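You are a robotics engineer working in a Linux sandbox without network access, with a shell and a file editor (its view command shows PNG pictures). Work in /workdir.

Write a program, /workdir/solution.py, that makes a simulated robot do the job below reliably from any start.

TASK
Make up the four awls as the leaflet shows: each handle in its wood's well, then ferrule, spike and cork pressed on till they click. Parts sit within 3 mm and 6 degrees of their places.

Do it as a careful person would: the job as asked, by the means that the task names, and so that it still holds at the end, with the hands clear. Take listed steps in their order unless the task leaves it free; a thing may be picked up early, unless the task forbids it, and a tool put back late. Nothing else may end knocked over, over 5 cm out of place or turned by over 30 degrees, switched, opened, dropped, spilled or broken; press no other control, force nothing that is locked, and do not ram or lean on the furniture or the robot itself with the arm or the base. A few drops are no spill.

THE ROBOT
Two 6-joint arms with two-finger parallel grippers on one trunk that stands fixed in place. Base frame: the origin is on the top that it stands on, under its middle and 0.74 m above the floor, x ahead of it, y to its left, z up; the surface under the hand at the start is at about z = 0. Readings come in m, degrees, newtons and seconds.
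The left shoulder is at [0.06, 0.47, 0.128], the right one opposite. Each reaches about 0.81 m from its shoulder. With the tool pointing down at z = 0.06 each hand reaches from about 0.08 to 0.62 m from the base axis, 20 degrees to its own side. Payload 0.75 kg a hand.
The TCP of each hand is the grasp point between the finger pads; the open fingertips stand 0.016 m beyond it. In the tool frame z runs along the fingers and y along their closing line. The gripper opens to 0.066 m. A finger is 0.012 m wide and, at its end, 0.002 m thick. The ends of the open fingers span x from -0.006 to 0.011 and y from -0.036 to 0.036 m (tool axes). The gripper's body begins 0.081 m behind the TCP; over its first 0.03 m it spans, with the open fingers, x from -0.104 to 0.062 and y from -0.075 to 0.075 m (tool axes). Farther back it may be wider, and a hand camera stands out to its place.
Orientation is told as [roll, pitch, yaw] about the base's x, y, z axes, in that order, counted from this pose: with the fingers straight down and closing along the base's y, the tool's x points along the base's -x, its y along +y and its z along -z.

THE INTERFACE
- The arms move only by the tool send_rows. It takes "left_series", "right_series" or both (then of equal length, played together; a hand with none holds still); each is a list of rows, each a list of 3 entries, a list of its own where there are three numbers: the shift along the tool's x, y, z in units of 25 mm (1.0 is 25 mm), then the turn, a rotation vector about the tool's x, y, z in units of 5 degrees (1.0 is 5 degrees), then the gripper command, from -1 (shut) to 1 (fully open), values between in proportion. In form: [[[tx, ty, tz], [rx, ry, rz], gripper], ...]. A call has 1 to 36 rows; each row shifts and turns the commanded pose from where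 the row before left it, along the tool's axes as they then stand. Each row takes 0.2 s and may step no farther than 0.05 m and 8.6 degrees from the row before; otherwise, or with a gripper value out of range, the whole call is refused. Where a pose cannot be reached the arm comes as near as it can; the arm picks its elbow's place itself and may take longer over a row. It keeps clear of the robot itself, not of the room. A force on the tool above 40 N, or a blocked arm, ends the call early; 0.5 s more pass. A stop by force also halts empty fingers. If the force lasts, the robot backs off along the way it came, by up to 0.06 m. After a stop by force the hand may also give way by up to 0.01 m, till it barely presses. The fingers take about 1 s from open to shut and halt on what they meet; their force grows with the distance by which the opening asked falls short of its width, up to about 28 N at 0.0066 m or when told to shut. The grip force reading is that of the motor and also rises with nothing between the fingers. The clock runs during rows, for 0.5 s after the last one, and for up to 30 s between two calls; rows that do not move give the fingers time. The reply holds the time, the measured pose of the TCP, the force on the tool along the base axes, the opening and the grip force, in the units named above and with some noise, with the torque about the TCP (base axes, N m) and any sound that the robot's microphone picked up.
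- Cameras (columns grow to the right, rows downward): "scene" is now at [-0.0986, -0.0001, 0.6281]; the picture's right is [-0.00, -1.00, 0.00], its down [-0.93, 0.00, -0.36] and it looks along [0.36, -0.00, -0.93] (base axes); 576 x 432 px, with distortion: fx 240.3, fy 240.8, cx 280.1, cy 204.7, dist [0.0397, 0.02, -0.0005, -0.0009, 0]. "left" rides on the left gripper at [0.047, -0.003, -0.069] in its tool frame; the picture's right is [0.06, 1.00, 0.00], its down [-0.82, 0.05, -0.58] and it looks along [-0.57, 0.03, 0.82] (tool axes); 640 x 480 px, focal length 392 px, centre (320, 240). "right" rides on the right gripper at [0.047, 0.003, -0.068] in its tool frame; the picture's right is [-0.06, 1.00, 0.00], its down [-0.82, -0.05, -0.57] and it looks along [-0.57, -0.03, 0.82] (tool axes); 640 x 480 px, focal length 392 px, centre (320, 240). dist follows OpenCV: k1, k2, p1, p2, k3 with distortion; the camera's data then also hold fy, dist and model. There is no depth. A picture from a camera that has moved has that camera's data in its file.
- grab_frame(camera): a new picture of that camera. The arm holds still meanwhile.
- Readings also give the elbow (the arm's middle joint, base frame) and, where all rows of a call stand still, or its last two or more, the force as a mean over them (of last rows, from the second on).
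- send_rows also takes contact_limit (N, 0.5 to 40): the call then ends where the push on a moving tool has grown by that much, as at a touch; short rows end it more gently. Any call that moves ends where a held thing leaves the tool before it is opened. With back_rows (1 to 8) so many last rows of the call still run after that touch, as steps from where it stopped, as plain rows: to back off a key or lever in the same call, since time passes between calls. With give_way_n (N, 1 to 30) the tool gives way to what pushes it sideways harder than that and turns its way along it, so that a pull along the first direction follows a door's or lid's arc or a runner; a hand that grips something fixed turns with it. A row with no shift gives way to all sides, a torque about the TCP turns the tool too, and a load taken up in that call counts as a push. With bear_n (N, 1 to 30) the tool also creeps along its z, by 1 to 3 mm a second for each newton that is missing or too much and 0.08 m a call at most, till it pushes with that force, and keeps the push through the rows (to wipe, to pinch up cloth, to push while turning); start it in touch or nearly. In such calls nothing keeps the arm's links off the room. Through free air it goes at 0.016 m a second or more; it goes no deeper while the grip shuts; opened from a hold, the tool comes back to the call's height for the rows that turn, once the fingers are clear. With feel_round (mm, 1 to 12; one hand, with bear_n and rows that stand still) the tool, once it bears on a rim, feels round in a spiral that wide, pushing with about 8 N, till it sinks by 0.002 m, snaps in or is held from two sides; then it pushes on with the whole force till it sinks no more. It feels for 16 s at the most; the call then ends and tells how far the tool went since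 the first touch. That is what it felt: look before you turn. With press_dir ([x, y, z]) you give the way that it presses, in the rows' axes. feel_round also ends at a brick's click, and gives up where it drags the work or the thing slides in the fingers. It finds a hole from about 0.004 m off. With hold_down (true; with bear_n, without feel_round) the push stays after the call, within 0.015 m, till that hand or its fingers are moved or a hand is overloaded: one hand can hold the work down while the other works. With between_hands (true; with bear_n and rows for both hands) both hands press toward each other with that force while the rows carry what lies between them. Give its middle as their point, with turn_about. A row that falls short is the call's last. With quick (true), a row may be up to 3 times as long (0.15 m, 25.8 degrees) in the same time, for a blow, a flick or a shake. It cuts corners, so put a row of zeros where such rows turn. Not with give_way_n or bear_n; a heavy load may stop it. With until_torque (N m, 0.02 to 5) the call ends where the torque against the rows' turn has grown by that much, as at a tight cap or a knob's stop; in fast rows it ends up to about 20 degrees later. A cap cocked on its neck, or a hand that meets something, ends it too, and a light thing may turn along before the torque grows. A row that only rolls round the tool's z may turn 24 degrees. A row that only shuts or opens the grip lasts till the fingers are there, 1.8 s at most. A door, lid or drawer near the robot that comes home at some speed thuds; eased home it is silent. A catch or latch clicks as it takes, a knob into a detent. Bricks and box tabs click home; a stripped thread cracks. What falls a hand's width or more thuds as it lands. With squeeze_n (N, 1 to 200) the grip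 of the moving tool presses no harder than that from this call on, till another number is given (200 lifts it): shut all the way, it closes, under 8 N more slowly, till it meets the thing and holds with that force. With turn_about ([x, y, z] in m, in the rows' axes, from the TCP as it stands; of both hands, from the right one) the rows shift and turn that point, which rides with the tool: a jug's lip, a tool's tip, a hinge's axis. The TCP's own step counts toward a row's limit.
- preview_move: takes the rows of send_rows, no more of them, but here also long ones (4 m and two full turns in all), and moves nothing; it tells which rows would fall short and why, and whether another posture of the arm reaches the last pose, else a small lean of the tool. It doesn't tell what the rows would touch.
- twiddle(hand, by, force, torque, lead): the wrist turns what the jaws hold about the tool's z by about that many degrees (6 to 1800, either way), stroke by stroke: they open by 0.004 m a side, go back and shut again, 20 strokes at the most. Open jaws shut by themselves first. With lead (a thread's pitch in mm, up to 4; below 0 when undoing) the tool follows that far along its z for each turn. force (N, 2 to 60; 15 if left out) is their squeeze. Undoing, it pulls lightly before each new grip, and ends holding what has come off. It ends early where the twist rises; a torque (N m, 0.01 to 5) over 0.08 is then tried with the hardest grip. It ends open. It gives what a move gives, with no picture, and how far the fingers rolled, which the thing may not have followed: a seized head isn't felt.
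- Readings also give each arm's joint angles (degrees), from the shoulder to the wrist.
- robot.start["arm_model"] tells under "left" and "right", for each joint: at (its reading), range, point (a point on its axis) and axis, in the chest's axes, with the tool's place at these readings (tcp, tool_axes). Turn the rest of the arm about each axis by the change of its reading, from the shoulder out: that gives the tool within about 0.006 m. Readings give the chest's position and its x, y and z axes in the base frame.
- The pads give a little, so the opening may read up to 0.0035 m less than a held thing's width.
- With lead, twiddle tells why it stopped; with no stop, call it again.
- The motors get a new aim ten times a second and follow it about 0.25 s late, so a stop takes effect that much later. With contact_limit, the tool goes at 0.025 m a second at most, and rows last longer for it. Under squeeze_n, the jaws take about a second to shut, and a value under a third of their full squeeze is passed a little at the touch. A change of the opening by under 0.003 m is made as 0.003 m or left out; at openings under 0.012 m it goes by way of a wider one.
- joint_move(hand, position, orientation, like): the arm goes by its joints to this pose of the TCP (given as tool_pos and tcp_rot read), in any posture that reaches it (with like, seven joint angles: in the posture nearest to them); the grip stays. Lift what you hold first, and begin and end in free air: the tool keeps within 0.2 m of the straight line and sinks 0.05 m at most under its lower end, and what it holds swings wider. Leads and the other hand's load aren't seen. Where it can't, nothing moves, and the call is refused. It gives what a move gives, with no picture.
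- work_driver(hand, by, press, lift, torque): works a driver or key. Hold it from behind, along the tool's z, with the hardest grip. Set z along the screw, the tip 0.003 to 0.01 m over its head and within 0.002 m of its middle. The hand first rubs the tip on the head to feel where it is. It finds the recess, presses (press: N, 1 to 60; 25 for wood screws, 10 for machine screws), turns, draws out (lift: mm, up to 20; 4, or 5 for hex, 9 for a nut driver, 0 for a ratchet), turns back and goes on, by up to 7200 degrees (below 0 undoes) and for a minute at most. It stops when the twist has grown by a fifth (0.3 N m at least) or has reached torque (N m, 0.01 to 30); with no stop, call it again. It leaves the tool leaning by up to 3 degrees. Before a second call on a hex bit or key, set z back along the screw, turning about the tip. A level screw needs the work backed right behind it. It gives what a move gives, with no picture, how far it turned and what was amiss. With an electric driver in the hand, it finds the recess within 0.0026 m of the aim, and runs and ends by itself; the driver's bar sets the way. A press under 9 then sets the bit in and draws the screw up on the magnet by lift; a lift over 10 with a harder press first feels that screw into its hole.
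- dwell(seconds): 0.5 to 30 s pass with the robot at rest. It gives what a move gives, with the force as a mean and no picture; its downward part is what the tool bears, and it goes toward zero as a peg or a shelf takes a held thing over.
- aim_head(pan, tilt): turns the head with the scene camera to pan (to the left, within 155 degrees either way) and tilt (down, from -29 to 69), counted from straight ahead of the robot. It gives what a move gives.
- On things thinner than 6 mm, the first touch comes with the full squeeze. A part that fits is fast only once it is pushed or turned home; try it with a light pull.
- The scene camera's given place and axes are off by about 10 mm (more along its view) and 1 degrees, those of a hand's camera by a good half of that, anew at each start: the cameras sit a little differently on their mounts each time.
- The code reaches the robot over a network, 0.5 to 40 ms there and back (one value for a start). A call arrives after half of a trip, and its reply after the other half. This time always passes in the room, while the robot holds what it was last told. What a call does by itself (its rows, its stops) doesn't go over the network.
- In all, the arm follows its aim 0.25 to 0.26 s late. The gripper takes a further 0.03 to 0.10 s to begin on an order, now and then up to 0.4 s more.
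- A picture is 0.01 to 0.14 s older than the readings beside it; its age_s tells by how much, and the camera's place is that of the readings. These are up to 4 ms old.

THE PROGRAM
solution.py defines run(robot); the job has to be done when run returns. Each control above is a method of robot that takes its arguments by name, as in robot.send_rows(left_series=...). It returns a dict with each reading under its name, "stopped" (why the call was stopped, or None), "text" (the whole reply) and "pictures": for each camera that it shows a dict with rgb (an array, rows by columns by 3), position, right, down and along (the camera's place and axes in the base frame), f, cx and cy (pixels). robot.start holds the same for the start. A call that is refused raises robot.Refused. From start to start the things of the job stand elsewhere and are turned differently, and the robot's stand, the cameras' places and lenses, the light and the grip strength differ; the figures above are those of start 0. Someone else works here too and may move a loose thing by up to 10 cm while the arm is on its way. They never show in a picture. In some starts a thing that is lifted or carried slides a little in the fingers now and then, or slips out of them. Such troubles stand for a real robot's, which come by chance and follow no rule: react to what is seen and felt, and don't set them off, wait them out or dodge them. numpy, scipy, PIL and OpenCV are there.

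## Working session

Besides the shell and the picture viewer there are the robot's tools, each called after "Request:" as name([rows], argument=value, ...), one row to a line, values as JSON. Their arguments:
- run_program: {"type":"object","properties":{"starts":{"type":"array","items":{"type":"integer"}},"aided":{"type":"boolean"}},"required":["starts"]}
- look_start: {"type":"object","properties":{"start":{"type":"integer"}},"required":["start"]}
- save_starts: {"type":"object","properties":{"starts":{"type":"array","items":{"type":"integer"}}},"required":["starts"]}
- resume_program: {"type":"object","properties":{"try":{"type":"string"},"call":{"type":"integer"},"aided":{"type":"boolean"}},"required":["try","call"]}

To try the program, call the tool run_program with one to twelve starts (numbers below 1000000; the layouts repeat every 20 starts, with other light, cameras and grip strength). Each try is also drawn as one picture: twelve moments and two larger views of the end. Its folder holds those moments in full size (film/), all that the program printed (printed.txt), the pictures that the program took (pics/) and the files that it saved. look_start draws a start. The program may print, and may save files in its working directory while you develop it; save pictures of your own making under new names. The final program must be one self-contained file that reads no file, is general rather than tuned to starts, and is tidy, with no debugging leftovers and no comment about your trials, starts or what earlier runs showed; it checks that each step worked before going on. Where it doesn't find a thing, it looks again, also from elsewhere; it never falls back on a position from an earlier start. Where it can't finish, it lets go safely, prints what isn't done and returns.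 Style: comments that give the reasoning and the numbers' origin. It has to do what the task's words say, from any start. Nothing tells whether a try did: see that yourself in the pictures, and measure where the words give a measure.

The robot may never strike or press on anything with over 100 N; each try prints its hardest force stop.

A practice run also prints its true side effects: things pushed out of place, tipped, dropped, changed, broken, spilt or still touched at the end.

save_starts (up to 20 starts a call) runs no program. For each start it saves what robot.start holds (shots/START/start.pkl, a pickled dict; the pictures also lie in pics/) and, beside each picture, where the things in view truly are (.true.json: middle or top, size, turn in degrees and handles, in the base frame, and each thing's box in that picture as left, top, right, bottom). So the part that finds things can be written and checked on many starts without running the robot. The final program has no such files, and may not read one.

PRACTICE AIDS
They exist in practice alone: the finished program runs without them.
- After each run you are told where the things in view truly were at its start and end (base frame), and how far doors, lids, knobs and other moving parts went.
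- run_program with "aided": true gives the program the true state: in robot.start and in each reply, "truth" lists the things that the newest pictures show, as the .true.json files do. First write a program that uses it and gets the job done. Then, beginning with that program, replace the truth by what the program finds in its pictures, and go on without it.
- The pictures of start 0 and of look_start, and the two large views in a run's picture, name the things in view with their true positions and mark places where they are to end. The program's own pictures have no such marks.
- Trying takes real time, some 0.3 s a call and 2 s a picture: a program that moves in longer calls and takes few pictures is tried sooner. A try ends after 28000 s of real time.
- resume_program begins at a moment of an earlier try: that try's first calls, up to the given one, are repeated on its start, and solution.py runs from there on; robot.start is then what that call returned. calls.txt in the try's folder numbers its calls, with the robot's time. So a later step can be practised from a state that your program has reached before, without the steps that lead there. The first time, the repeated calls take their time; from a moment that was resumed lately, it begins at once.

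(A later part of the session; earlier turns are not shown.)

```bash
cd /workdir && cat src/i_*.py devhook.py e5.py dev.py pv.py t_plan.py t_j5.py
```

```text
# ---------------------------------------------------------------- the job

STEPS = (HANDLES, FERRULES, SPIKES, CORKS)  # in the leaflet's order
TRIM = [1, 3, 4]  # the shoulder and the wrist's first two joints: they have little play and span all directions


class Job:
    """Works through the leaflet. Every move is chosen from what the bench holds at that moment, so
    after a setback the work simply goes on from what is seen."""

    def __init__(self, robot):
        self.robot, self.bench = robot, Bench(robot)
        self.room, self.planner = self.bench.room, Planner(self.bench)
        self.tried = []  # part, arm and tool pose of each grip or press that has been begun and has not worked

    # ---- what is left to do

    def wanting(self, kind):
        """The awls whose next part is of this kind."""
        return [handle for handle in self.bench.of_kind(HANDLES)
                if handle.seated and sum(part.clicked for part in self.bench.riders(handle)) == STEPS.index(kind) - 1]

    def goals(self, part):
        """Where a part may go to stay. Spikes fill the wells from the far end, so that an empty handle
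        nearer to the block can pass them from one arm to the other."""
        kind = part.kind
        if kind is HANDLES:
            return [Stop(kind, self.bench.socket(part), self.bench.rack, True)]
        handles = self.wanting(kind)
        if kind is SPIKES:
            handles = [max(handles, key=lambda handle: length(handle.middle - part.middle))]
        return [Stop(kind, pose(UP * kind.home), handle, True) for handle in handles]

    def undone(self):
        done = {(part.parent.wood if part.clicked else part.wood, part.kind)
                for part in self.bench.parts if part.clicked or (part.seated and part.kind is HANDLES)}
        return [f"{kind.name} of the {wood.lower()} awl" for kind in STEPS for wood in WOODS if (wood, kind) not in done]

    def shun(self, part, arm, T):
        """After a failure, other parts and other ways to come at this one go first."""
        cost = np.zeros(len(T))
        for other, used, before in self.tried:
            if other is part:
                cost += 0.5 + (used is arm) * 1.5 * np.exp(-((T - before)[:, :3, :3] ** 2).sum((1, 2)) / 0.5)
        return cost

    # ---- the hand's moves

    def approach(self, arm, part, T, opening, gap=0.0):
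        """Brings the empty hand to a pose at a part, or a gap above it, looking twice on the way."""
        arm.set_opening(opening, wait=False)
        self.room.travel(arm, shifted(T, 0.09 * way_back(T)))
        station = (apply(T, PAD) - part.world[:3, 3]) @ part.world[:3, 2] * UP
        for far in (True, False):
            before = part.world
            self.bench.see(arm, part, far)
            R = rotation_onto(before[:3, 2], part.world[:3, 2]) if not part.upright else np.eye(3)
            moved = pose(apply(part.world, station), R) @ pose(-apply(before, station)) @ T
            note('approach', part.kind.name, far, twist_to(T, moved) * TW)  #D
            if (length(twist_to(T, moved).reshape(2, 3)) > [0.015, 15 * DEG]).any():
                raise Setback(f"the {part.kind.name} was not where it had been")
            T = shifted(moved, UP * max(0, 0.8 * MM - apply(moved, TIP_CORNERS)[:, 2].min()))
            if far:
                way = arm.solve(np.array([shifted(T, back * way_back(T)) for back in (0, 0.03, 0.06)]))
                if self.room.clearance(arm, way, opening, self.bench.company(part.parent) + [part], landing=True).min() < -1.5 * MM:
                    raise Setback(f"something stood in the way to the {part.kind.name}")
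            arm.slide(shifted(T, 0.03 * way_back(T) if far else gap * UP))
        for _ in range(3):
            pad = apply(arm.hand.T, PAD)
            miss = apply(T, PAD) + gap * UP - pad
            note('trim', miss / MM)  #D
            if length(miss) < 0.7 * MM:
                break
            arm.nudge(pad, miss, TRIM)

    def withdraw(self, arm, kind):
        arm.set_opening(kind.opening)
        arm.held = None
        arm.slide(0.06 * way_back(arm.hand.T))

    def take(self, arm, part, T):
        kind, depth = part.kind, self.planner.resting(part).depth
        self.approach(arm, part, T, kind.opening)
        arm.set_opening(0)
        note('grip', kind.name, arm.opening / MM)  #D
        if not kind.fits(arm.opening):
            self.withdraw(arm, kind)
            raise Setback(f"the fingers missed the {kind.name}")
        # The pads have centred it between them.
        part.attach(arm.hand)
        axis, pad = part.T[:3, 2], apply(part.T, UP * kind.station)
        part.T = pose(pad * [1, 0, 1], rotation_onto(axis, axis * [1, 0, 1])) @ pose(-pad) @ part.T
        part.seated, arm.held = False, part
        arm.slide((depth + HOVER) * UP, free=False, step=0.005)
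        arm.slide(way_in(arm.hand.T))
        self.bench.see_held(arm, self.bench.look(arm))

    def over(self, arm, stop, height):
        """The tool pose that holds the part in line with its stop, at a height over the mouth."""
        T, axis = arm.held.world, UP if stop.parent else stop.world[:3, 2]
        return pose(stop.mouth + height * UP, rotation_onto(T[:3, 2], axis)) @ pose(-T[:3, 3]) @ arm.hand.T

    def size_up(self, arm, stop):
        """Looks at the held part and at where it is to go."""
        picture = self.bench.look(arm)
        if isinstance(stop.parent, Part):
            self.bench.see_base(arm, picture, stop.parent)
        self.bench.see_held(arm, picture)
        if not arm.held.kind.fits(arm.opening):
            raise Setback(f"the {arm.held.kind.name} was not between the fingers")
        return picture

    def insert(self, arm, stop):
        """Lines the part up and dips it in by the shoulder alone, which presses with some 8 N if it lands
        on the rim. One picture tells least along its line of sight, so further tries go that way."""
        part = arm.held
        for offset in (0, 0, 1.8, -1.8, 3.6, -3.6):
            for _ in range(4):
                picture = self.size_up(arm, stop)
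                foot = part.world[:3, 3]
                arc = arm.chain.jacobian(arm.q + arm.errors[:6], foot)[:3, 1]
                arc = arc / arc[2]
                miss = stop.mouth + HOVER * arc + offset * MM * unit((foot - picture.eye) * [1, 1, 0]) - foot
                note('line up', miss / MM, 'axis', part.world[:2, 2] / DEG)  #D
                if angle_between(part.world[:3, 2], UP) > 3 * DEG:
                    arm.slide(self.over(arm, stop, HOVER))
                elif length(miss[:2]) > part.kind.play or abs(miss[2]) > 2.5 * MM:
                    arm.nudge(foot, miss, TRIM)
                else:
                    break
            foot = part.world[:3, 3]
            arm.nudge(foot, (stop.mouth[2] - 6 * MM - foot[2]) * arc, [1], free=False)
            note('dipped', (part.world[:3, 3] - stop.mouth) / MM, self.robot.last[arm.side + '_force'])  #D
            self.size_up(arm, stop)
            note('dipped seen', (part.world[:3, 3] - stop.mouth) / MM)  #D
            if part.world[2, 3] < stop.mouth[2] - 3 * MM:
                return
            arm.nudge(part.world[:3, 3], (stop.mouth[2] + HOVER + 1 * MM - part.world[2, 3]) * arc, [1], free=False)
        raise Setback(f"the {part.kind.name} would not go in")

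    def deliver(self, arm, goals):
        """Takes the held part to its next stop and leaves it there."""
        part, kind, clicks = arm.held, arm.held.kind, arm.clicks
        stop, T = self.planner.choose_stop(arm, goals)
        self.room.travel(arm, shifted(T, (stop.depth + HOVER) * UP + way_in(T)))
        hold = part.T
        picture = self.size_up(arm, stop)
        if (length(twist_to(hold, part.T).reshape(2, 3)) > [0.012, 8 * DEG]).any():
            raise Setback(f"the {kind.name} slid in the fingers")
        if not stop.parent:
            self.bench.notice(arm, picture, keen=False)
            if any(length(other.middle - stop.mouth) < 0.025 for other in self.bench.parts):
                raise Setback("the place for setting down was taken")
        arm.slide(self.over(arm, stop, HOVER))
        if stop.parent:
            self.insert(arm, stop)
        else:
            self.size_up(arm, stop)
        # The catch holds a part 1 mm short of home until it is pressed.
        rest = stop.world[2, 3] + (1 * MM if stop.parent and kind is not HANDLES else 0)
        for _ in range(2):
            if part.world[2, 3] > rest + 1 * MM:
                axis = UP if stop.parent is None else unit(UP + (part.world[:3, 3] - stop.mouth) * 0)
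                arm.slide((rest - part.world[2, 3]) * axis, free=False, step=0.004)
                note('lowered', (part.world[:3, 3] - stop.world[:3, 3]) / MM, self.robot.last[arm.side + '_force'])  #D
        if part.world[2, 3] > rest + 0.4 * max(stop.depth, 0.01):
            raise Setback(f"the {kind.name} stuck on its way in")
        part.parent, part.T, part.seated, part.range = stop.parent, stop.T, stop.final, 0.2
        self.withdraw(arm, kind)
        part.clicked = part.seated and kind is not HANDLES and arm.clicks > clicks

    def press(self, part):
        """Presses a part that sits on its awl till it clicks."""
        kind = part.kind
        arm, T, point, opening = self.planner.choose_press(part, self.shun)
        self.tried.append((part, arm, T))
        clicks, gap = arm.clicks, 0 if kind is SPIKES else 3 * MM
        self.approach(arm, part, T, opening, gap)
        if kind is SPIKES:
            arm.set_opening(0)
            note('grip', kind.name, arm.opening / MM)  #D
        else:
            contact = apply(arm.hand.T, point)
            arc = arm.chain.jacobian(arm.q + arm.errors[:6], contact)[:3, 1]
            arm.nudge(contact, -(gap + 1 * MM) * arc / arc[2], [1], free=False)
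        part.clicked = arm.clicks > clicks or arm.press(apply(arm.hand.T, point), 45, 7 * MM)
        if kind is not SPIKES:
            arm.slide(6 * MM * UP, free=False)
        self.withdraw(arm, kind)
        if not part.clicked:
            raise Setback(f"the {kind.name} did not click")

    # ---- the order of things

    def advance(self, kind):
        """Does the next thing toward fitting all parts of a kind. Tells whether there was any."""
        bench = self.bench
        for arm in bench.arms:
            if arm.held:
                self.deliver(arm, self.goals(arm.held))
                self.tried = [entry for entry in self.tried if not entry[0].seated]
                return True
        for part in bench.of_kind(kind):
            if part.seated and not part.clicked and kind is not HANDLES:
                self.press(part)
                return True
        wanted = 4 - sum(part.seated for part in bench.of_kind(kind)) if kind is HANDLES else len(self.wanting(kind))
        if not wanted:
            return False

        def loose():
            return [part for part in bench.of_kind(kind) if not part.seated]

        if not loose() and not bench.search(loose, bench.last_place.pop(kind, None)):
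            raise Setback(f"no {kind.name} was found")
        groups = [[part] for part in loose()] if kind is HANDLES else [loose()]
        part, _, arm, T = self.planner.choose_grip([(parts, self.goals(parts[0])) for parts in groups], self.shun)
        self.tried.append((part, arm, T))
        self.take(arm, part, T)
        return True

    def recover(self):
        """Finds out whether a held part is still there, and lifts the hands clear."""
        for arm in self.bench.arms:
            try:
                if arm.held:
                    arm.set_opening(0)
                    if not arm.held.kind.fits(arm.opening):
                        self.bench.spike_dropped |= arm.held.kind is SPIKES
                        self.bench.forget(arm.held)
                        arm.held = None
                elif arm.grip == -1:
                    arm.set_opening(arm.opening + 0.014)
                if arm.hand.T[2, 3] < 0.2:
                    arm.slide(0.04 * UP, free=False)
                if not arm.in_step:
                    arm.get_in_step()
            except (Setback, self.robot.Refused) as trouble:
                print("While backing off:", trouble)

    def persist(self, step, patience):
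        """Repeats a step until it has nothing more to do, or has failed too often."""
        while patience:
            try:
                if not step():
                    return True
            except (Setback, self.robot.Refused) as trouble:
                print("Setback:", trouble)
                note('SETBACK', trouble)  #D
                patience -= 1
                self.recover()
        return False

    def run(self):
        bench = self.bench
        bench.prepare()
        self.persist(lambda: bench.search(lambda: len(bench.of_kind(HANDLES)) == 4 and bench.of_kind(HOLDER)) and False, 3)
        for kind in STEPS:
            self.persist(lambda: self.advance(kind), 12)
        for arm in bench.arms:
            self.room.park(arm)
        print("Not done:", self.undone())


# ======== development only ========
import pickle, time, sys, os, traceback
np.set_printoptions(precision=1, suppress=True, linewidth=190, floatmode='fixed')
TW = np.array([1e3, 1e3, 1e3, 57.3, 57.3, 57.3])
DEV = {}
def note(*a):
    r = DEV.get('robot')
    print('[%d]' % len(r.log) if r else '', *[('%.2f' % x if isinstance(x, (float, np.floating)) else x) for x in a], flush=True)
class Logged:
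    """Logs every call; pictures go to files so that the log stays small."""
    def __init__(self, robot, replay=None, upto=0):
        self.real = robot; self.log = [('start', {}, robot.start)] if replay is None else replay[:1]
        self.replay, self.upto = replay, upto; self.start = self.last = self.log[0][2]; self.Refused = getattr(robot, 'Refused', KeyError); self.spent = 0
        self.states = {}; self.truth = []; DEV['robot'] = self
    def __getattr__(self, name):
        def call(**kw):
            n = len(self.log)
            if n <= self.upto:
                assert self.replay[n][0] == name, (n, name, self.replay[n][0]); rep = self.replay[n][2]
            else:
                if self.real is None: raise SystemExit
                t = time.time()
                try: rep = getattr(self.real, name)(**kw)
                except self.Refused as e:
                    note('REFUSED', name, e); raise
                self.spent += time.time() - t
            self.log.append((name, kw, rep))
            if name != 'grab_frame': self.last = rep
            elif rep.get('truth'): self.truth = rep['truth']
            if rep.get('stopped') or rep.get('heard'): note('!!', rep.get('stopped'), rep.get('heard'))
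            return rep
        return call
def dump_bench(b):
    return dict(x=b.calibration.x.copy(), leaflet=b.leaflet.T, woods=b.woods, start={k: v for k, v in b.robot.start.items()},
                cams=[a.camera.T for a in b.arms], parts=[(p.kind.name, p.wood, p.world, p.parent.kind.name if isinstance(p.parent, Part) else None) for p in b.parts])
def run(robot):
    robot=Logged(robot); t0=time.time(); job=Job(robot)
    try: job.run()
    except Exception: traceback.print_exc(file=sys.stdout)
    finally:
        pickle.dump(dump_bench(job.bench),open('bench.pkl','wb')); print('spent',robot.spent,time.time()-t0,len(robot.log),robot.last['t']); print(' '*2700)
import pickle, glob, json, sys, time
from montage import *
exec(''.join(open(f).read() for f in sorted(glob.glob('/workdir/src/[a-y]_*.py'))))
np.set_printoptions(precision=2, suppress=True, linewidth=190, floatmode='fixed')
TW=np.array([1e3,1e3,1e3,57.3,57.3,57.3])
def overlay(pic,bodies,blockers,crop=None,zoom=1,gain=1.0,flip=True):
    im=np.clip(pic.rgb[:,:,::-1]*gain,0,255).astype('u1'); o=np.zeros(2)
    if crop is not None:
        (u,v),h=crop; u=int(np.clip(u,h,pic.size[0]-h)); v=int(np.clip(v,h,pic.size[1]-h)); im=im[v-h:v+h,u-h:u+h]; o=np.array([u-h,v-h])
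    im=cv2.resize(im,None,fx=zoom,fy=zoom,interpolation=cv2.INTER_CUBIC)
    for b,col in zip(bodies,[(0,0,255),(0,255,0),(255,0,255),(255,255,0),(0,255,255)]*9):
        for u in pic.outline(b,blockers)[1]: cv2.circle(im,tuple(int(round(a)) for a in (u-o+.5)*zoom-.5),1 if zoom>2 else 0,col,-1)
    return im[::-1,::-1].copy() if flip else im
def logpic(e):
    hand=Body(finger_shape(e['opening']),e['hand']); cam=Body(None,e['cam'],hand); return Picture(e['shot'],cam),hand
def section(pic,T,half,z0,z1,res=8,gain=1.0):
    z=T[:3,2]; x=unit(np.cross(z,pic.eye-T[:3,3]))
    u,v=np.meshgrid(np.arange(-half*res,half*res+1)/res,np.arange(z1*res,z0*res-1,-1)/res)
    P=T[:3,3]+u[...,None]*MM*x+v[...,None]*MM*z; px=pic.project(P)[0].astype('f4')
    return np.clip(cv2.remap(pic.rgb,px[...,0],px[...,1],cv2.INTER_CUBIC)[:,:,::-1]*gain,0,255).astype('u1')
def hcat(ims):
    h=max(i.shape[0] for i in ims); return np.hstack([np.pad(i,((0,h-i.shape[0]),(0,4),(0,0))) for i in ims])
def sets():
    return {int(f.split('start')[1].split('/')[0]):pickle.load(open(f,'rb')) for f in sorted(glob.glob('/workdir/runs/02[01]*/pics.pkl'))}
def note(*a): print(*[('%.2f' % x if isinstance(x, (float, np.floating)) else x) for x in a])
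KN={k.name:k for k in (HANDLES,FERRULES,SPIKES,CORKS,HOLDER)}
class Fake:
    def __init__(self,start): self.start=start
def load_bench(f):
    d=pickle.load(open(f,'rb')); b=Bench(Fake(d['start'])); c=b.calibration; c.x[:]=d['x']; c.rack.T=pose(c.x[24:27],about(Z,c.x[27])); b.leaflet.T=d['leaflet']; b.woods=d['woods']
    b.room.fixtures+=[b.rack,b.leaflet,Body(WALLS,pose(d['leaflet'][:3,3]*[1,0,1]),b.rack)]
    for a,T in zip(b.arms,d['cams']): a.camera.T=T; a.q=b.room.home(a); a.correct(None)
    for n,w,T,par in d['parts']:
        p=Part(KN[n],T); p.wood=w; b.parts.append(p)
        if par=="spike block": p.attach(b.of_kind(HOLDER)[0])
    return b
def runpic(b,run,n):
    f=glob.glob('/workdir/runs/%s/pics/%03d_*.json'%(run,n))[0]; side=f.split('_')[-1][:-5]
    shot=json.load(open(f)); shot['rgb']=cv2.imread(f[:-5]+'.png')[:,:,::-1]
    arm=b.arms[side=='right']; q=arm.chain.solve(camera_pose(shot)@inverse(arm.mount))
    hand=Body(finger_shape(0.03),arm.pose_at(q)); return Picture(shot,Body(None,arm.camera.T,hand)),hand
def runnums(run): return sorted(int(f.split('/')[-1].split('_')[0]) for f in glob.glob('/workdir/runs/%s/pics/*.png'%run) if 'scene' not in f and '/000_' not in f)
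import sys,glob,cv2,numpy as np
from montage import *
def picfile(run,n):
    """file of the last picture taken at or before note number n"""
    calls=[int(l.split()[0]) for l in open('/workdir/runs/%s/calls.txt'%run) if 'grab_frame' in l]
    fs=sorted((f for f in glob.glob('/workdir/runs/%s/pics/*.png'%run) if '/000_' not in f),key=lambda f:int(f.split('/')[-1].split('_')[0]))
    calls=calls[-len(fs):]
    k=max(i for i,c in enumerate(calls) if c<=n-1); return fs[k],calls[k]+1
if __name__=='__main__':
    run=sys.argv[1]; ims=[]
    for n in sys.argv[2:]:
        f,c=picfile(run,int(n))
        im=cv2.imread(f)[::-1,::-1].copy(); im=np.clip(im*min(2.5,215/np.percentile(im,95)),0,255).astype('u1'); cv2.putText(im,'[%d] '%c+f.split('/')[-1],(5,20),0,0.6,(0,0,255),2); ims.append(im)
    cv2.imwrite('v/m.png',montage(ims,min(3,len(ims))))
from dev import *
import resource
T_ALL=pickle.load(open('allT.pkl','rb'))
def goals(b,part):
    k=part.kind
    if k is HANDLES: return [Stop(k,b.socket(part),b.rack,True)]
    hs=[h for h in b.of_kind(HANDLES) if h.seated and not any(p.seated and p.parent is h for p in b.of_kind(k))]
    if k is SPIKES: hs=[max(hs,key=lambda h: length(h.middle-b.of_kind(HOLDER)[0].middle))]
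    return [Stop(k,pose(UP*k.home),h,True) for h in hs]
def sim(b):
    P=Planner(b)
    for k in (HANDLES,FERRULES,SPIKES,CORKS):
        for it in range(12):
            todo=[p for p in b.of_kind(k) if not p.seated]
            if not todo: break
            t=time.time()
            tasks=[([p],goals(b,p)) for p in todo] if k is HANDLES else [(todo,goals(b,todo[0]))]
            try: part,g,arm,T=P.choose_grip(tasks,lambda *a:0)
            except Setback as e: print('FAIL',k.name,e,[p.middle for p in todo]); break
            arm.q=arm.solve(T); arm.correct(None); part.attach(arm.hand); arm.held=part
            stop,T2=P.choose_stop(arm,g)
            part.parent=stop.parent; part.T=stop.T; part.seated=stop.final; arm.held=None
            arm.q=b.room.home(arm); arm.correct(None); print('   t %.1f'%(time.time()-t))
if __name__=='__main__':
    for f in sys.argv[1:]:
        print('=====',f); sim(load_bench(f))
    print(resource.getrusage(resource.RUSAGE_SELF).ru_maxrss/1e3)
from dev import *
from scipy.optimize import least_squares
from scipy.stats import norm
st=pickle.load(open('shots/0/start.pkl','rb')); CH={s:Chain(st['arm_model'][s],np.array(st['chest position'])) for s in ('left','right')}
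np.set_printoptions(precision=3)
def feats(ch,q):
    fr,el,wr=ch.frames(q); T=ch.forward(q)
    F=np.array([ch.jacobian(q,p)[2]*m for p,m in ((el,[1,1,0,0,0,0]),(wr,[1,1,1,0,0,0]),(wr+T[:3,2]*.1,1),(wr+T[:3,2]*.1+T[:3,0]*.05,1))])
    F[3]-=F[2]
    return -F.T, np.linalg.inv(ch.jacobian(q,T[:3,3]))
S=[]
for s in (14,5,17):
  D=pickle.load(open(f'runs/026_start{s}/data.pkl','rb'))
  for side in ('left','right'):
    d=[e for e in D if e['side']==side and e['mode']==0]; ch=CH[side]
    q0,q1,cmd=[np.array([e[k] for e in d]) for k in ('q0','q1','cmd')]
    F,Ji=map(np.array,zip(*[feats(ch,q) for q in q0])); Rt=ch.forward(q0)[:,:3,:3]
    S.append((s,side,(cmd-q0)/DEG,(q1-q0)/DEG,F,Ji,Rt))
def model(p,o,e):
    _,_,u,y,F,Ji,Rt=e
    g=F@p[:4]/Arm.STIFFNESS/DEG
    sig=np.sqrt((Ji**2)@np.r_[[.5e-3]*3,[.1*DEG]*3]**2)/DEG
    f=np.abs(p[4:10])+np.r_[0,p[10:13],p[12],0]*np.abs(g)
    off=np.einsum('nij,nj->ni',Ji,np.c_[np.tile(o[:3]*MM,(len(u),1)),Rt@o[3:]*DEG])/DEG
    v=u+g+off; v[:,5]+=p[13]
    sp=lambda x:x*norm.cdf(x/sig)+sig*norm.pdf(x/sig)
    return (sp(v-f)-sp(-v-f)-y)/np.sqrt(sig**2+.05**2)
p0=np.r_[5,5,5,0,.1,.3,.2,.1,.1,.1,.5,.1,.1,0.2]
for e in S:
    r=least_squares(lambda x:model(x[:14],x[14:],e).ravel(),np.r_[p0,np.zeros(6)]); print(e[:2],r.x[:14],'\n      off',r.x[14:],'rms',r.fun.reshape(-1,6).std(0))
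r=least_squares(lambda x:np.concatenate([model(x[:14],x[14+6*i:20+6*i],e).ravel() for i,e in enumerate(S)]),np.r_[p0,np.zeros(36)])
print(r.x[:14]); print(r.x[14:].reshape(6,6)); print(r.fun.reshape(-1,6).std(0))
```

View /workdir/start0/pics/000_scene.png

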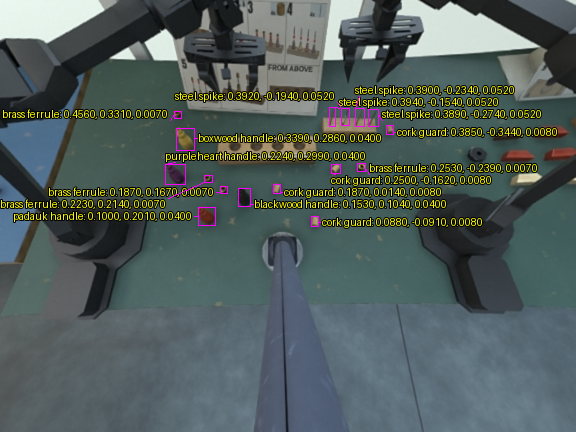

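```bash
cd /workdir && python t_j5.py 2>&1 | tail -22; cat e6.py; sed -n 1,140p runs/025_start8/printed.txt | cut -c1-170
```

```text
(14, 'left') [ 12.191   4.540   2.361  -0.564   0.083   0.298   1.377   0.061   0.132   0.000   0.580  -2.035   0.254 -15.441] 
      off [ 0.236 -0.043 -0.464 -0.025  0.034 15.669] rms [0.650 0.591 0.700 0.916 0.859 1.026]
(14, 'right') [  9.090   4.077   3.545   0.822   0.104   0.640   0.657   0.058   0.175   0.060   0.445  -0.616  -0.123 -33.870] 
      off [ 0.919  1.546 -0.314 -0.005  0.072 34.118] rms [0.729 0.698 0.878 0.953 0.817 1.066]
(5, 'left') [  12.554    3.354    4.338    0.380    0.087    0.497    0.730    0.064    0.172    0.004    0.472   -0.593   -0.088 -440.970] 
      off [  0.414  -0.268  -0.032  -0.071  -0.022 441.196] rms [0.620 0.488 0.619 0.908 0.740 1.011]
(5, 'right') [ 10.655   4.540   3.391  -0.614   0.094   0.486   0.695   0.069   0.014   0.033   0.472  -0.536   0.581 680.984] 
      off [   0.400    0.448   -0.004    0.002   -0.037 -680.791] rms [0.518 0.572 0.602 0.951 0.909 1.149]
(17, 'left') [  6.518   6.669   3.234  -1.415   0.115   0.565  -2.192   0.074   0.064   0.040   0.418   3.185   0.187 247.121] 
      off [   0.302   -0.199   -0.406   -0.005   -0.063 -246.927] rms [0.810 0.589 2.017 0.858 0.902 1.128]
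(17, 'right') [  8.373   4.289   3.726   0.989   0.089   0.524   0.740   0.063   0.091   0.015   0.447  -0.738   0.161 222.932] 
      off [   1.178    0.864    0.063    0.032    0.045 -222.736] rms [0.801 0.655 0.892 0.833 0.938 1.155]
[ 10.531   4.325   3.203   0.066   0.095   0.583   0.610   0.064   0.106   0.022   0.405  -0.474   0.230 241.570]
[[   0.218    0.024   -0.176   -0.024    0.031 -241.342]
 [   0.933    1.524   -0.327    0.001    0.059 -241.322]
 [   0.445   -0.321   -0.149   -0.072   -0.034 -241.343]
 [   0.409    0.489   -0.120    0.003   -0.015 -241.378]
 [   0.458   -0.421   -0.182    0.003   -0.004 -241.381]
 [   1.136    0.831    0.009    0.028    0.036 -241.369]]
[0.708 0.668 0.803 0.950 0.905 1.097]
def run(robot):
    robot=Logged(robot); b=Bench(robot); rng=np.random.default_rng(int(abs(robot.start['left_tool_pos'][0])*1e4)); data=[]
    try:
        for arm in b.arms:
            arm.slide(arm.chain.shoulder + 0.24 * heading(arm.q[0]) + 0.15 * UP - arm.hand.T[:3, 3], free=False, step=0.03)
            arm.get_in_step(); b.room.park(arm)
        for k in range(16):
            arm=b.arms[k//8]
            while True:
                p=np.array([rng.uniform(0.1,0.3),arm.outward*rng.uniform(-0.15,0.4),rng.uniform(0.15,0.2)])
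                T=pose(p,attitude(rng.uniform(-np.pi,np.pi),rng.uniform(-45,50)*DEG)); q=arm.solve(T)
                if arm.spare(q).min()>3*DEG and b.room.clearance(arm,q[None],0.066,landing=True)[0]>0.05 and arm.chain.frames(q)[2][0]<0.36 and (k%2 or q[2]<55*DEG): break
            arm.lead=arm.LEAD.copy(); b.room.travel(arm,T)
            for i in range(22):
                half=arm.leverage(q)*(arm.LEAD[0]-arm.LEAD[1])/2+np.radians([0.35,0.5,0.5,0.5,0.5,0.5])
                cmd=arm.q+np.clip(0.5*(q-arm.q),-half/2,half/2)+arm.leverage(q)*arm.LEAD.mean(0)+half*rng.uniform(-1,1,6)
                rock=np.r_[np.zeros(5),1*DEG]; q0=arm.q; prev=arm.sent; t0=robot.last['t']
                if i%7==6: cmd=arm.sent; arm.send([cmd]*6); mode=1
                else: arm.send([cmd,cmd+rock,cmd,cmd]); mode=0
                data.append(dict(k=k,side=arm.side,q0=q0,prev=prev,cmd=cmd,q1=arm.q,mode=mode,dt=robot.last['t']-t0,ja=robot.last[arm.side+'_joint angles'],f=robot.last[arm.side+'_force'],tq=robot.last[arm.side+'_wrist_torque']))
    except Exception: traceback.print_exc(file=sys.stdout)
    finally:
        pickle.dump(data,open('data.pkl','wb')); print('spent',robot.spent,len(robot.log),robot.last['t']); print(' '*2700)
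[13] cal left 1 -110.00 -10.00 0.22 [-4.2 -0.2  4.3 -1.0  1.7  3.8]
[15] cal left 2 -68.00 10.00 0.22 [-2.1 -0.6  0.0 -0.0  0.4 -0.1]
[17] cal left 3 -40.00 -10.00 0.22 [-1.0 -0.5 -0.4  0.3 -0.3  0.4]
[19] cal left 4 -12.00 10.00 0.22 [ 0.2 -1.4  0.9 -0.3 -0.1  0.2]
[21] cal left 5 -110.00 10.00 0.22 [-1.3  0.2 -0.8  0.2 -0.1  0.1]
[23] cal left 6 16.00 -20.00 0.22 [-0.5 -0.3 -0.8  0.4 -0.0  0.2]
[25] cal left 7 30.00 10.00 0.22 [ 0.4 -0.2  0.7 -0.1 -0.0  0.0]
[30] cal right 1 -96.00 10.00 0.22 [ 2.1 -4.1  2.4 -0.1  1.4 -2.5]
[32] cal right 2 -40.00 10.00 0.22 [ 1.1  2.1  1.4  0.5 -0.7  0.5]
[34] cal right 3 16.00 -10.00 0.22 [-0.6  0.4  0.4 -0.0  0.2 -0.1]
[36] cal right 4 -110.00 30.00 0.26 [-1.8  0.2 -0.5 -0.4  0.1  0.0]
[38] cal right 5 -68.00 30.00 0.26 [0.1 0.6 0.2 0.0 0.1 0.1]
[40] cal right 6 -82.00 30.00 0.26 [ 0.1  0.4  0.0 -0.1  0.0 -0.1]
[42] cal right 7 -54.00 0.00 0.22 [-0.1 -0.2  0.5  0.0  0.0 -0.0]
[42] woods ['BLACKWOOD', 'BOXWOOD', 'PADAUK', 'PURPLEHEART'] rack [318.6  90.1  34.4   0.1] leaflet [158.1   7.2 -34.0]
[44] look right False [0.0 0.0 0.0 0.0 0.0 0.0]
[44] new cork None [439.5  51.9   8.3] False [  0.9   1.0   1.0 169.0   0.8]
[44] new cork None [317.5 -92.9   8.3] False [  0.9   1.0   1.0 161.0   1.0]
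[47] look left True [-0.4 -0.0 -0.6  0.4 -0.1  0.1]
[47] new handle BLACKWOOD [210.4 452.0  42.7] True [  0.9   0.9   1.0 179.0   0.9]
[47] new handle BOXWOOD [215.1 184.4  42.7] True [  0.9   1.0   0.9 191.0   0.9]
[47] new handle PURPLEHEART [310.5 298.9  42.7] True [  1.0   1.0   0.9 191.0   0.7]
[47] new cork None [435.0 193.2   8.3] False [  0.9   1.0   1.0 100.0   0.9]
[47] new ferrule None [234.3 130.6   7.0] True [  1.0   1.0   0.9 116.0   0.8]
[49] look left True [-0.6  0.3  0.0  0.2  0.1  0.1]
[49] new ferrule None [397.2  66.9   7.0] True [  0.9   1.0   0.9 114.0   0.9]
[49] new ferrule None [ 50.1 199.6   7.0] True [  1.0   1.0   1.0 121.0   0.9]
[49] new ferrule None [121.5  59.9   7.0] True [  0.9   1.0   0.9 126.0   0.8]
[52] look right False [0.0 0.0 0.0 0.0 0.0 0.0]
[54] look right False [0.0 0.0 0.0 0.0 0.0 0.0]
[57] look left False [0.0 0.0 0.0 0.0 0.0 0.0]
[59] look left True [ 0.5 -0.5  0.2 -0.2 -0.2 -0.0]
[61] look left True [ 0.0 -0.1 -0.0 -0.1  0.0  0.0]
[61] new handle PADAUK [365.2 143.4  42.7] True [  0.8   0.9   1.0 170.0   0.8]
[64] look right False [0.0 0.0 0.0 0.0 0.0 0.0]
[64] new cork None [ 187.6 -361.4    8.3] False [  0.9   1.0   1.0 107.0   0.9]
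[67] look left False [0.0 0.0 0.0 0.0 0.0 0.0]
[69] look left True [ 0.4 -0.4  0.3 -0.1 -0.1 -0.1]
[72] look right False [0.0 0.0 0.0 0.0 0.0 0.0]
[72] new spike block None [ 403.5 -207.0   13.8] True [  0.7   1.0   1.0 136.0   0.9]
[72] plan handle [365.2 143.4  42.7] left 0.00 [0.0 0.0 0.0]
[75] look left True [-0.0  0.0 -0.4 -0.0  0.0  0.0]
[75] see handle 0.89
[75] approach handle True [-0.1 -0.1  0.0  0.0  0.0  0.0]
[77] look left True [-0.3 -0.3 -0.3 -0.1  0.1  0.0]
[77] see handle 0.96
[77] approach handle False [-0.4  0.2  0.0  0.0  0.0  0.0]
[78] trim [ 1.3  1.4 -0.8]
[79] trim [-0.5 -0.9 -0.5]
[80] trim [ 0.1  0.5 -0.3]
[81] grip handle 11.40
[84] look left True [ 0.1 -0.0 -0.1 -0.0  0.0 -0.0]
[84] held searched 0.47 0.90
[84] held 0.90 [ 8.3 -6.0  3.1 -4.9 -6.8 -0.0]
[84] stop True [317.9  58.0  10.3] [0.0 0.0 1.0] 0.06 q [-58.2  47.5  51.7   0.6  88.7  -2.3]
[86] look left True [ 0.1 -0.1 -0.3 -0.1  0.1  0.0]
[86] held 0.98 [ 0.0 -0.0 -0.0 -0.0 -0.0  0.0]
[88] look left True [ 0.0 -0.1 -0.1 -0.0  0.1  0.0]
[88] held 0.93 [-0.2 -0.1 -0.0 -0.1  0.2  0.0]
[88] line up [-2.1 -3.7 -0.3] axis [ 0.2 -0.2]
[90] look left True [-0.2 -0.2  0.1 -0.0  0.1 -0.0]
[90] held 0.96 [-0.0  0.2  0.0  0.1  0.0 -0.0]
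[90] line up [-1.3 -0.0  1.1] axis [0.6 0.5]
[92] look left True [ 0.2  0.1 -0.2  0.0  0.0 -0.0]
[92] held 0.94 [-0.0 -0.1 -0.1 -0.1  0.0  0.0]
[92] line up [-1.5 -1.2  0.7] axis [0.8 0.5]
[94] look left True [-0.1  0.1  0.3  0.0  0.1 -0.0]
[94] held 0.96 [ 0.0  0.0 -0.0  0.0 -0.0  0.0]
[94] line up [-1.6 -0.8  0.4] axis [1.1 0.8]
[96] dipped [-1.5  1.3 -4.7] [-3.2, 2.8, -2.5]
[97] look left True [-0.0  0.1 -0.3  0.0  0.1 -0.0]
[97] held 0.84 [-0.5  0.1 -0.4  0.2  0.5 -0.0]
[97] dipped seen [-0.7  2.0 -5.3]
[98] lowered [-1.9  0.3  1.8] [0.0, -1.7, 2.6]
[99] lowered [-1.9 -0.3  1.7] [2.6, -6.5, 7.6]
[101] plan handle [215.7 184.1  42.7] left 0.01 [0.0 0.0 0.0]
[103] look left True [ 0.3 -0.5  0.3 -0.1 -0.1 -0.1]
[103] see handle 0.90
[103] approach handle True [-0.3  0.2  0.0  0.0  0.0  0.0]
[105] look left True [-0.1 -0.2 -0.0 -0.0  0.0 -0.1]
[105] see handle 0.97
[105] approach handle False [ 0.0 -0.0  0.0  0.0  0.0  0.0]
[106] trim [-1.2 -0.1 -0.5]
[107] trim [ 0.4 -0.5 -0.3]
[108] trim [-0.7 -0.5  0.1]
[110] grip handle 11.40
[113] look left True [ 0.0 -0.1 -0.1 -0.0  0.0 -0.0]
[113] held 0.96 [ 0.3  0.4  1.7  0.0 -0.4 -0.0]
[113] stop True [317.6 121.9  10.3] [0.0 0.0 1.0] 0.00 q [-54.3  30.6  79.1   1.8  70.3   1.3]
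[115] look left True [ 0.1 -0.2 -0.1 -0.1  0.0 -0.0]
[115] held 0.94 [ 0.1 -0.3  0.2 -0.3 -0.1  0.0]
[117] look left True [-0.3 -0.0  0.1  0.0  0.1 -0.0]
[117] held 0.97 [-0.2  0.3  0.2  0.2  0.1 -0.0]
[117] line up [-1.5 -2.2  0.2] axis [ 0.1 -0.1]
[119] look left True [-0.1  0.1 -0.2  0.0  0.0 -0.0]
[119] held 0.97 [-0.0 -0.0  0.1 -0.0 -0.0  0.0]
[119] line up [-2.2 -0.2  0.0] axis [0.2 0.5]
[121] look left True [ 0.1 -0.1 -0.1  0.0  0.0  0.0]
[121] held 0.98 [-0.0  0.0 -0.0  0.0  0.0 -0.0]
[121] line up [ 0.2 -1.5 -0.0] axis [0.8 0.3]
[123] look left True [-0.1 -0.3  0.1 -0.1  0.1  0.0]
[123] held 0.96 [ 0.0  0.0 -0.0  0.0  0.0 -0.0]
[123] line up [-1.1  0.1  0.1] axis [0.8 0.8]
[124] dipped [-1.1  0.0 -5.4] [-0.5, -2.9, 0.8]
[125] look left True [ 0.2  0.0  0.2  0.0  0.0 -0.0]
[125] held 0.98 [-0.1 -0.1  0.0 -0.1  0.1  0.0]
[125] dipped seen [ 0.1  0.8 -5.7]
[126] lowered [-1.0 -0.8  3.1] [-0.2, -0.9, 5.5]
[127] lowered [-0.7 -1.3  3.1] [1.2, -1.3, 6.5]
[129] plan handle [310.8 298.7  42.7] left 0.03 [0.0 5.0 0.0]
[131] look left True [-0.1 -0.1 -0.3  0.1 -0.0 -0.0]
[131] see handle 0.93
[131] approach handle True [-0.7 -0.7  0.0  0.0  0.0  0.0]
[133] look left True [-0.3 -0.1 -0.1 -0.0  0.0 -0.0]
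[133] see handle 0.96
[133] approach handle False [-0.3  0.2  0.0  0.0  0.0  0.0]
[134] trim [ 0.6 -1.0 -0.7]
[135] trim [-1.7 -0.8  0.0]
[136] trim [-1.1 -0.2 -0.9]
[138] grip handle 11.40
[141] look left True [ 0.2 -0.1 -0.0 -0.0 -0.0  0.0]
[141] held 0.96 [-0.2 -0.4  2.3 -0.5 -0.2  0.0]
[141] stop True [318.1  -6.0  10.4] [0.0 0.0 1.0] 0.02 q [-62.4  49.5  47.8   1.8  78.1  13.3]
[143] look left True [-0.0 -0.3 -0.1 -0.1  0.0  0.1]
[143] held 0.98 [-0.0  0.4  0.4  0.1 -0.1 -0.0]
[145] look left True [-0.2  0.2  0.2 -0.1  0.1  0.0]
[145] held 0.96 [-0.1  0.2  0.0  0.2  0.1  0.0]
[145] line up [-0.5 -2.1  1.9] axis [ 0.2 -0.5]
[147] look left True [ 0.1 -0.2 -0.1 -0.1  0.0 -0.0]
[147] held 0.96 [ 0.0  0.0  0.0 -0.0 -0.0  0.0]
[147] line up [-2.0  0.5  2.0] axis [0.1 0.1]
[149] look left True [-0.0  0.5  0.3  0.0  0.0 -0.0]
[149] held 0.97 [ 0.0  0.0 -0.0  0.0 -0.0 -0.0]
[149] line up [-0.5 -1.5  1.7] axis [ 0.6 -0.2]
[151] look left True [-0.1 -0.0 -0.1 -0.0  0.1 -0.0]
[151] held 0.97 [ 0.0  0.0  0.0 -0.0 -0.0  0.0]
[151] line up [-1.2 -1.8  1.2] axis [ 0.6 -0.0]
[153] dipped [-1.7  1.7 -3.6] [0.0, 1.2, -0.9]
[154] look left True [ 0.2 -0.1 -0.1 -0.0 -0.0 -0.0]
[154] held 0.98 [ 0.1 -0.5 -0.0 -0.4 -0.1  0.0]
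```

```bash
cd /workdir && df -h . | tail -1; du -sh runs; python - <<'E'
import pickle,json
T=pickle.load(open('allT.pkl','rb')); print(type(T), len(T)); 
k=list(T)[0] if isinstance(T,dict) else 0
print(str(T[k])[:1500])
print(str(pickle.load(open('racks.pkl','rb')))[:900])
E
ls runs/025_start3 runs/025_start3/pics | head -30; cat t_h.py; head -5 runs/025_start3/calls.txt | cut -c1-200
```

```text
/dev/vda        252G  3.1G   79G   4% /
1.6G	runs
<class 'dict'> 20
[{'name': 'blackwood handle', 'centre': [0.153, 0.104, 0.04], 'size': [0.034, 0.034, 0.08], 'yaw': 146.0, 'tilt': 0, 'foot_top_z': [0.0, 0.08]}, {'name': 'boxwood handle', 'centre': [0.339, 0.286, 0.04], 'size': [0.034, 0.034, 0.08], 'yaw': 69.0, 'tilt': 0, 'foot_top_z': [0.0, 0.08], 'box': [550, 35, 640, 108]}, {'name': 'padauk handle', 'centre': [0.1, 0.201, 0.04], 'size': [0.034, 0.034, 0.08], 'yaw': -155.0, 'tilt': 0, 'foot_top_z': [0.0, 0.08]}, {'name': 'purpleheart handle', 'centre': [0.224, 0.299, 0.04], 'size': [0.034, 0.034, 0.08], 'yaw': 80.0, 'tilt': 0, 'foot_top_z': [0.0, 0.08]}, {'name': 'brass ferrule', 'centre': [0.456, 0.331, 0.007], 'size': [0.016, 0.016, 0.014], 'yaw': -29.0, 'tilt': 0, 'foot_top_z': [0.0, 0.014], 'box': [557, 203, 587, 229]}, {'name': 'steel spike', 'centre': [0.394, -0.154, 0.052], 'size': [0.005, 0.005, 0.092], 'yaw': 87.0, 'tilt': 0, 'foot_top_z': [0.006, 0.098]}, {'name': 'cork guard', 'centre': [0.25, -0.162, 0.008], 'size': [0.017, 0.017, 0.024], 'yaw': -45.0, 'tilt': 91, 'foot_top_z': [0.0, 0.017]}, {'name': 'brass ferrule', 'centre': [0.187, 0.167, 0.007], 'size': [0.016, 0.016, 0.014], 'yaw': -120.0, 'tilt': 0, 'foot_top_z': [0.0, 0.014]}, {'name': 'steel spike', 'centre': [0.392, -0.194, 0.052], 'size': [0.005, 0.005, 0.092], 'yaw': 87.0, 'tilt': 0, 'foot_top_z':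 [0.006, 0.098]}, {'name': 'cork guard', 'centre': [0.385, -0.344, 0.008], 'size': [0.017, 0.017, 0.024], 'yaw': 2.0, 'tilt': 91, 'foot_top_z': [0.0, 0.017]}, {'name': 'br
{0: (0.318, 0.03799999999999992, np.float64(1.0)), 1: (0.358, 0.09799999999999998, np.float64(0.0)), 2: (0.22799999999999998, -0.018000000000000016, np.float64(1.0)), 3: (0.27999999999999997, 0.07599999999999996, np.float64(0.0)), 4: (0.264, 0.09999999999999998, np.float64(0.0)), 5: (0.352, -0.006000000000000005, np.float64(1.0)), 6: (0.25, -0.010000000000000009, np.float64(1.0)), 7: (0.242, 0.14599999999999996, np.float64(0.0)), 8: (0.308, 0.08599999999999997, np.float64(1.0)), 9: (0.348, 0.11199999999999999, np.float64(0.0)), 10: (0.32, 0.09999999999999998, np.float64(1.0)), 11: (0.358, 0.07799999999999996, np.float64(0.0)), 12: (0.324, 0.13399999999999995, np.float64(1.0)), 13: (0.256, -0.008000000000000007, np.float64(2.0)), 14: (0.39, 0.008000000000000007, np.float64(1.0)), 15: (0.322, 0.029999999999999916, np.float64(-1.0)), 16: (0.258, 0.07999999999999996, np.float64(-1.0)), 17: (
runs/025_start3:
bench.pkl
calls.txt
film
film.png
pics
printed.txt
solution.py

runs/025_start3/pics:
000_left.json
000_left.png
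000_right.json
000_right.png
000_scene.json
000_scene.png
010_scene.json
010_scene.png
012_left.json
012_left.png
015_left.json
015_left.png
017_left.json
017_left.png
020_left.json
020_left.png
022_left.json
022_left.png
025_left.json
025_left.png
from dev import *
run=sys.argv[1]; b=load_bench(f'runs/{run}/bench.pkl'); lo,hi=int(sys.argv[2]),int(sys.argv[3])
what=eval(sys.argv[4])
print(b.rack.T[:3,3])
bodies=[Body(s,pose(p)) if len(p)==3 else Body(s,b.rack.T@pose(WELLS[p[0]]+UP*p[1])) for s,p in what]
views=[];free=[]
for n in runnums(run):
    if lo<=n<=hi:
        p,hand=runpic(b,run,n); hand.shape=finger_shape(0.04)
        q,_=fit([(p,b.rack)],[(hand,hand.T,spread(2,0.5))],[hand]+bodies,(7,5,3,2,2))
        if q[0].share>0.8 and q[0].count>120:
            views+=[(p,b.rack)]+[(p,x) for x in bodies]; free.append((hand,hand.T,spread(3,1)))
print(len(free))
free=free[:14]; views=[v for v in views if any(v[0].camera.parent is f[0] for f in free)]
q,C=fit(views,free+[(x,x.T,spread(4,[0.3,0.3,1])) for x in bodies],bodies,(8,5,3,2,2))
for k,x in enumerate(bodies):
    print((inverse(b.rack.T)@x.T)[:3,3]/MM, np.sqrt(C.diagonal()[6*(len(free)+k):][:3])/MM, np.array([qq.share for v,qq in zip(views,q) if v[1] is x]))
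1 2.5 s send_rows
2 3.3 s joint_move
3 6.2 s send_rows
4 8.9 s send_rows
5 9.6 s joint_move
```

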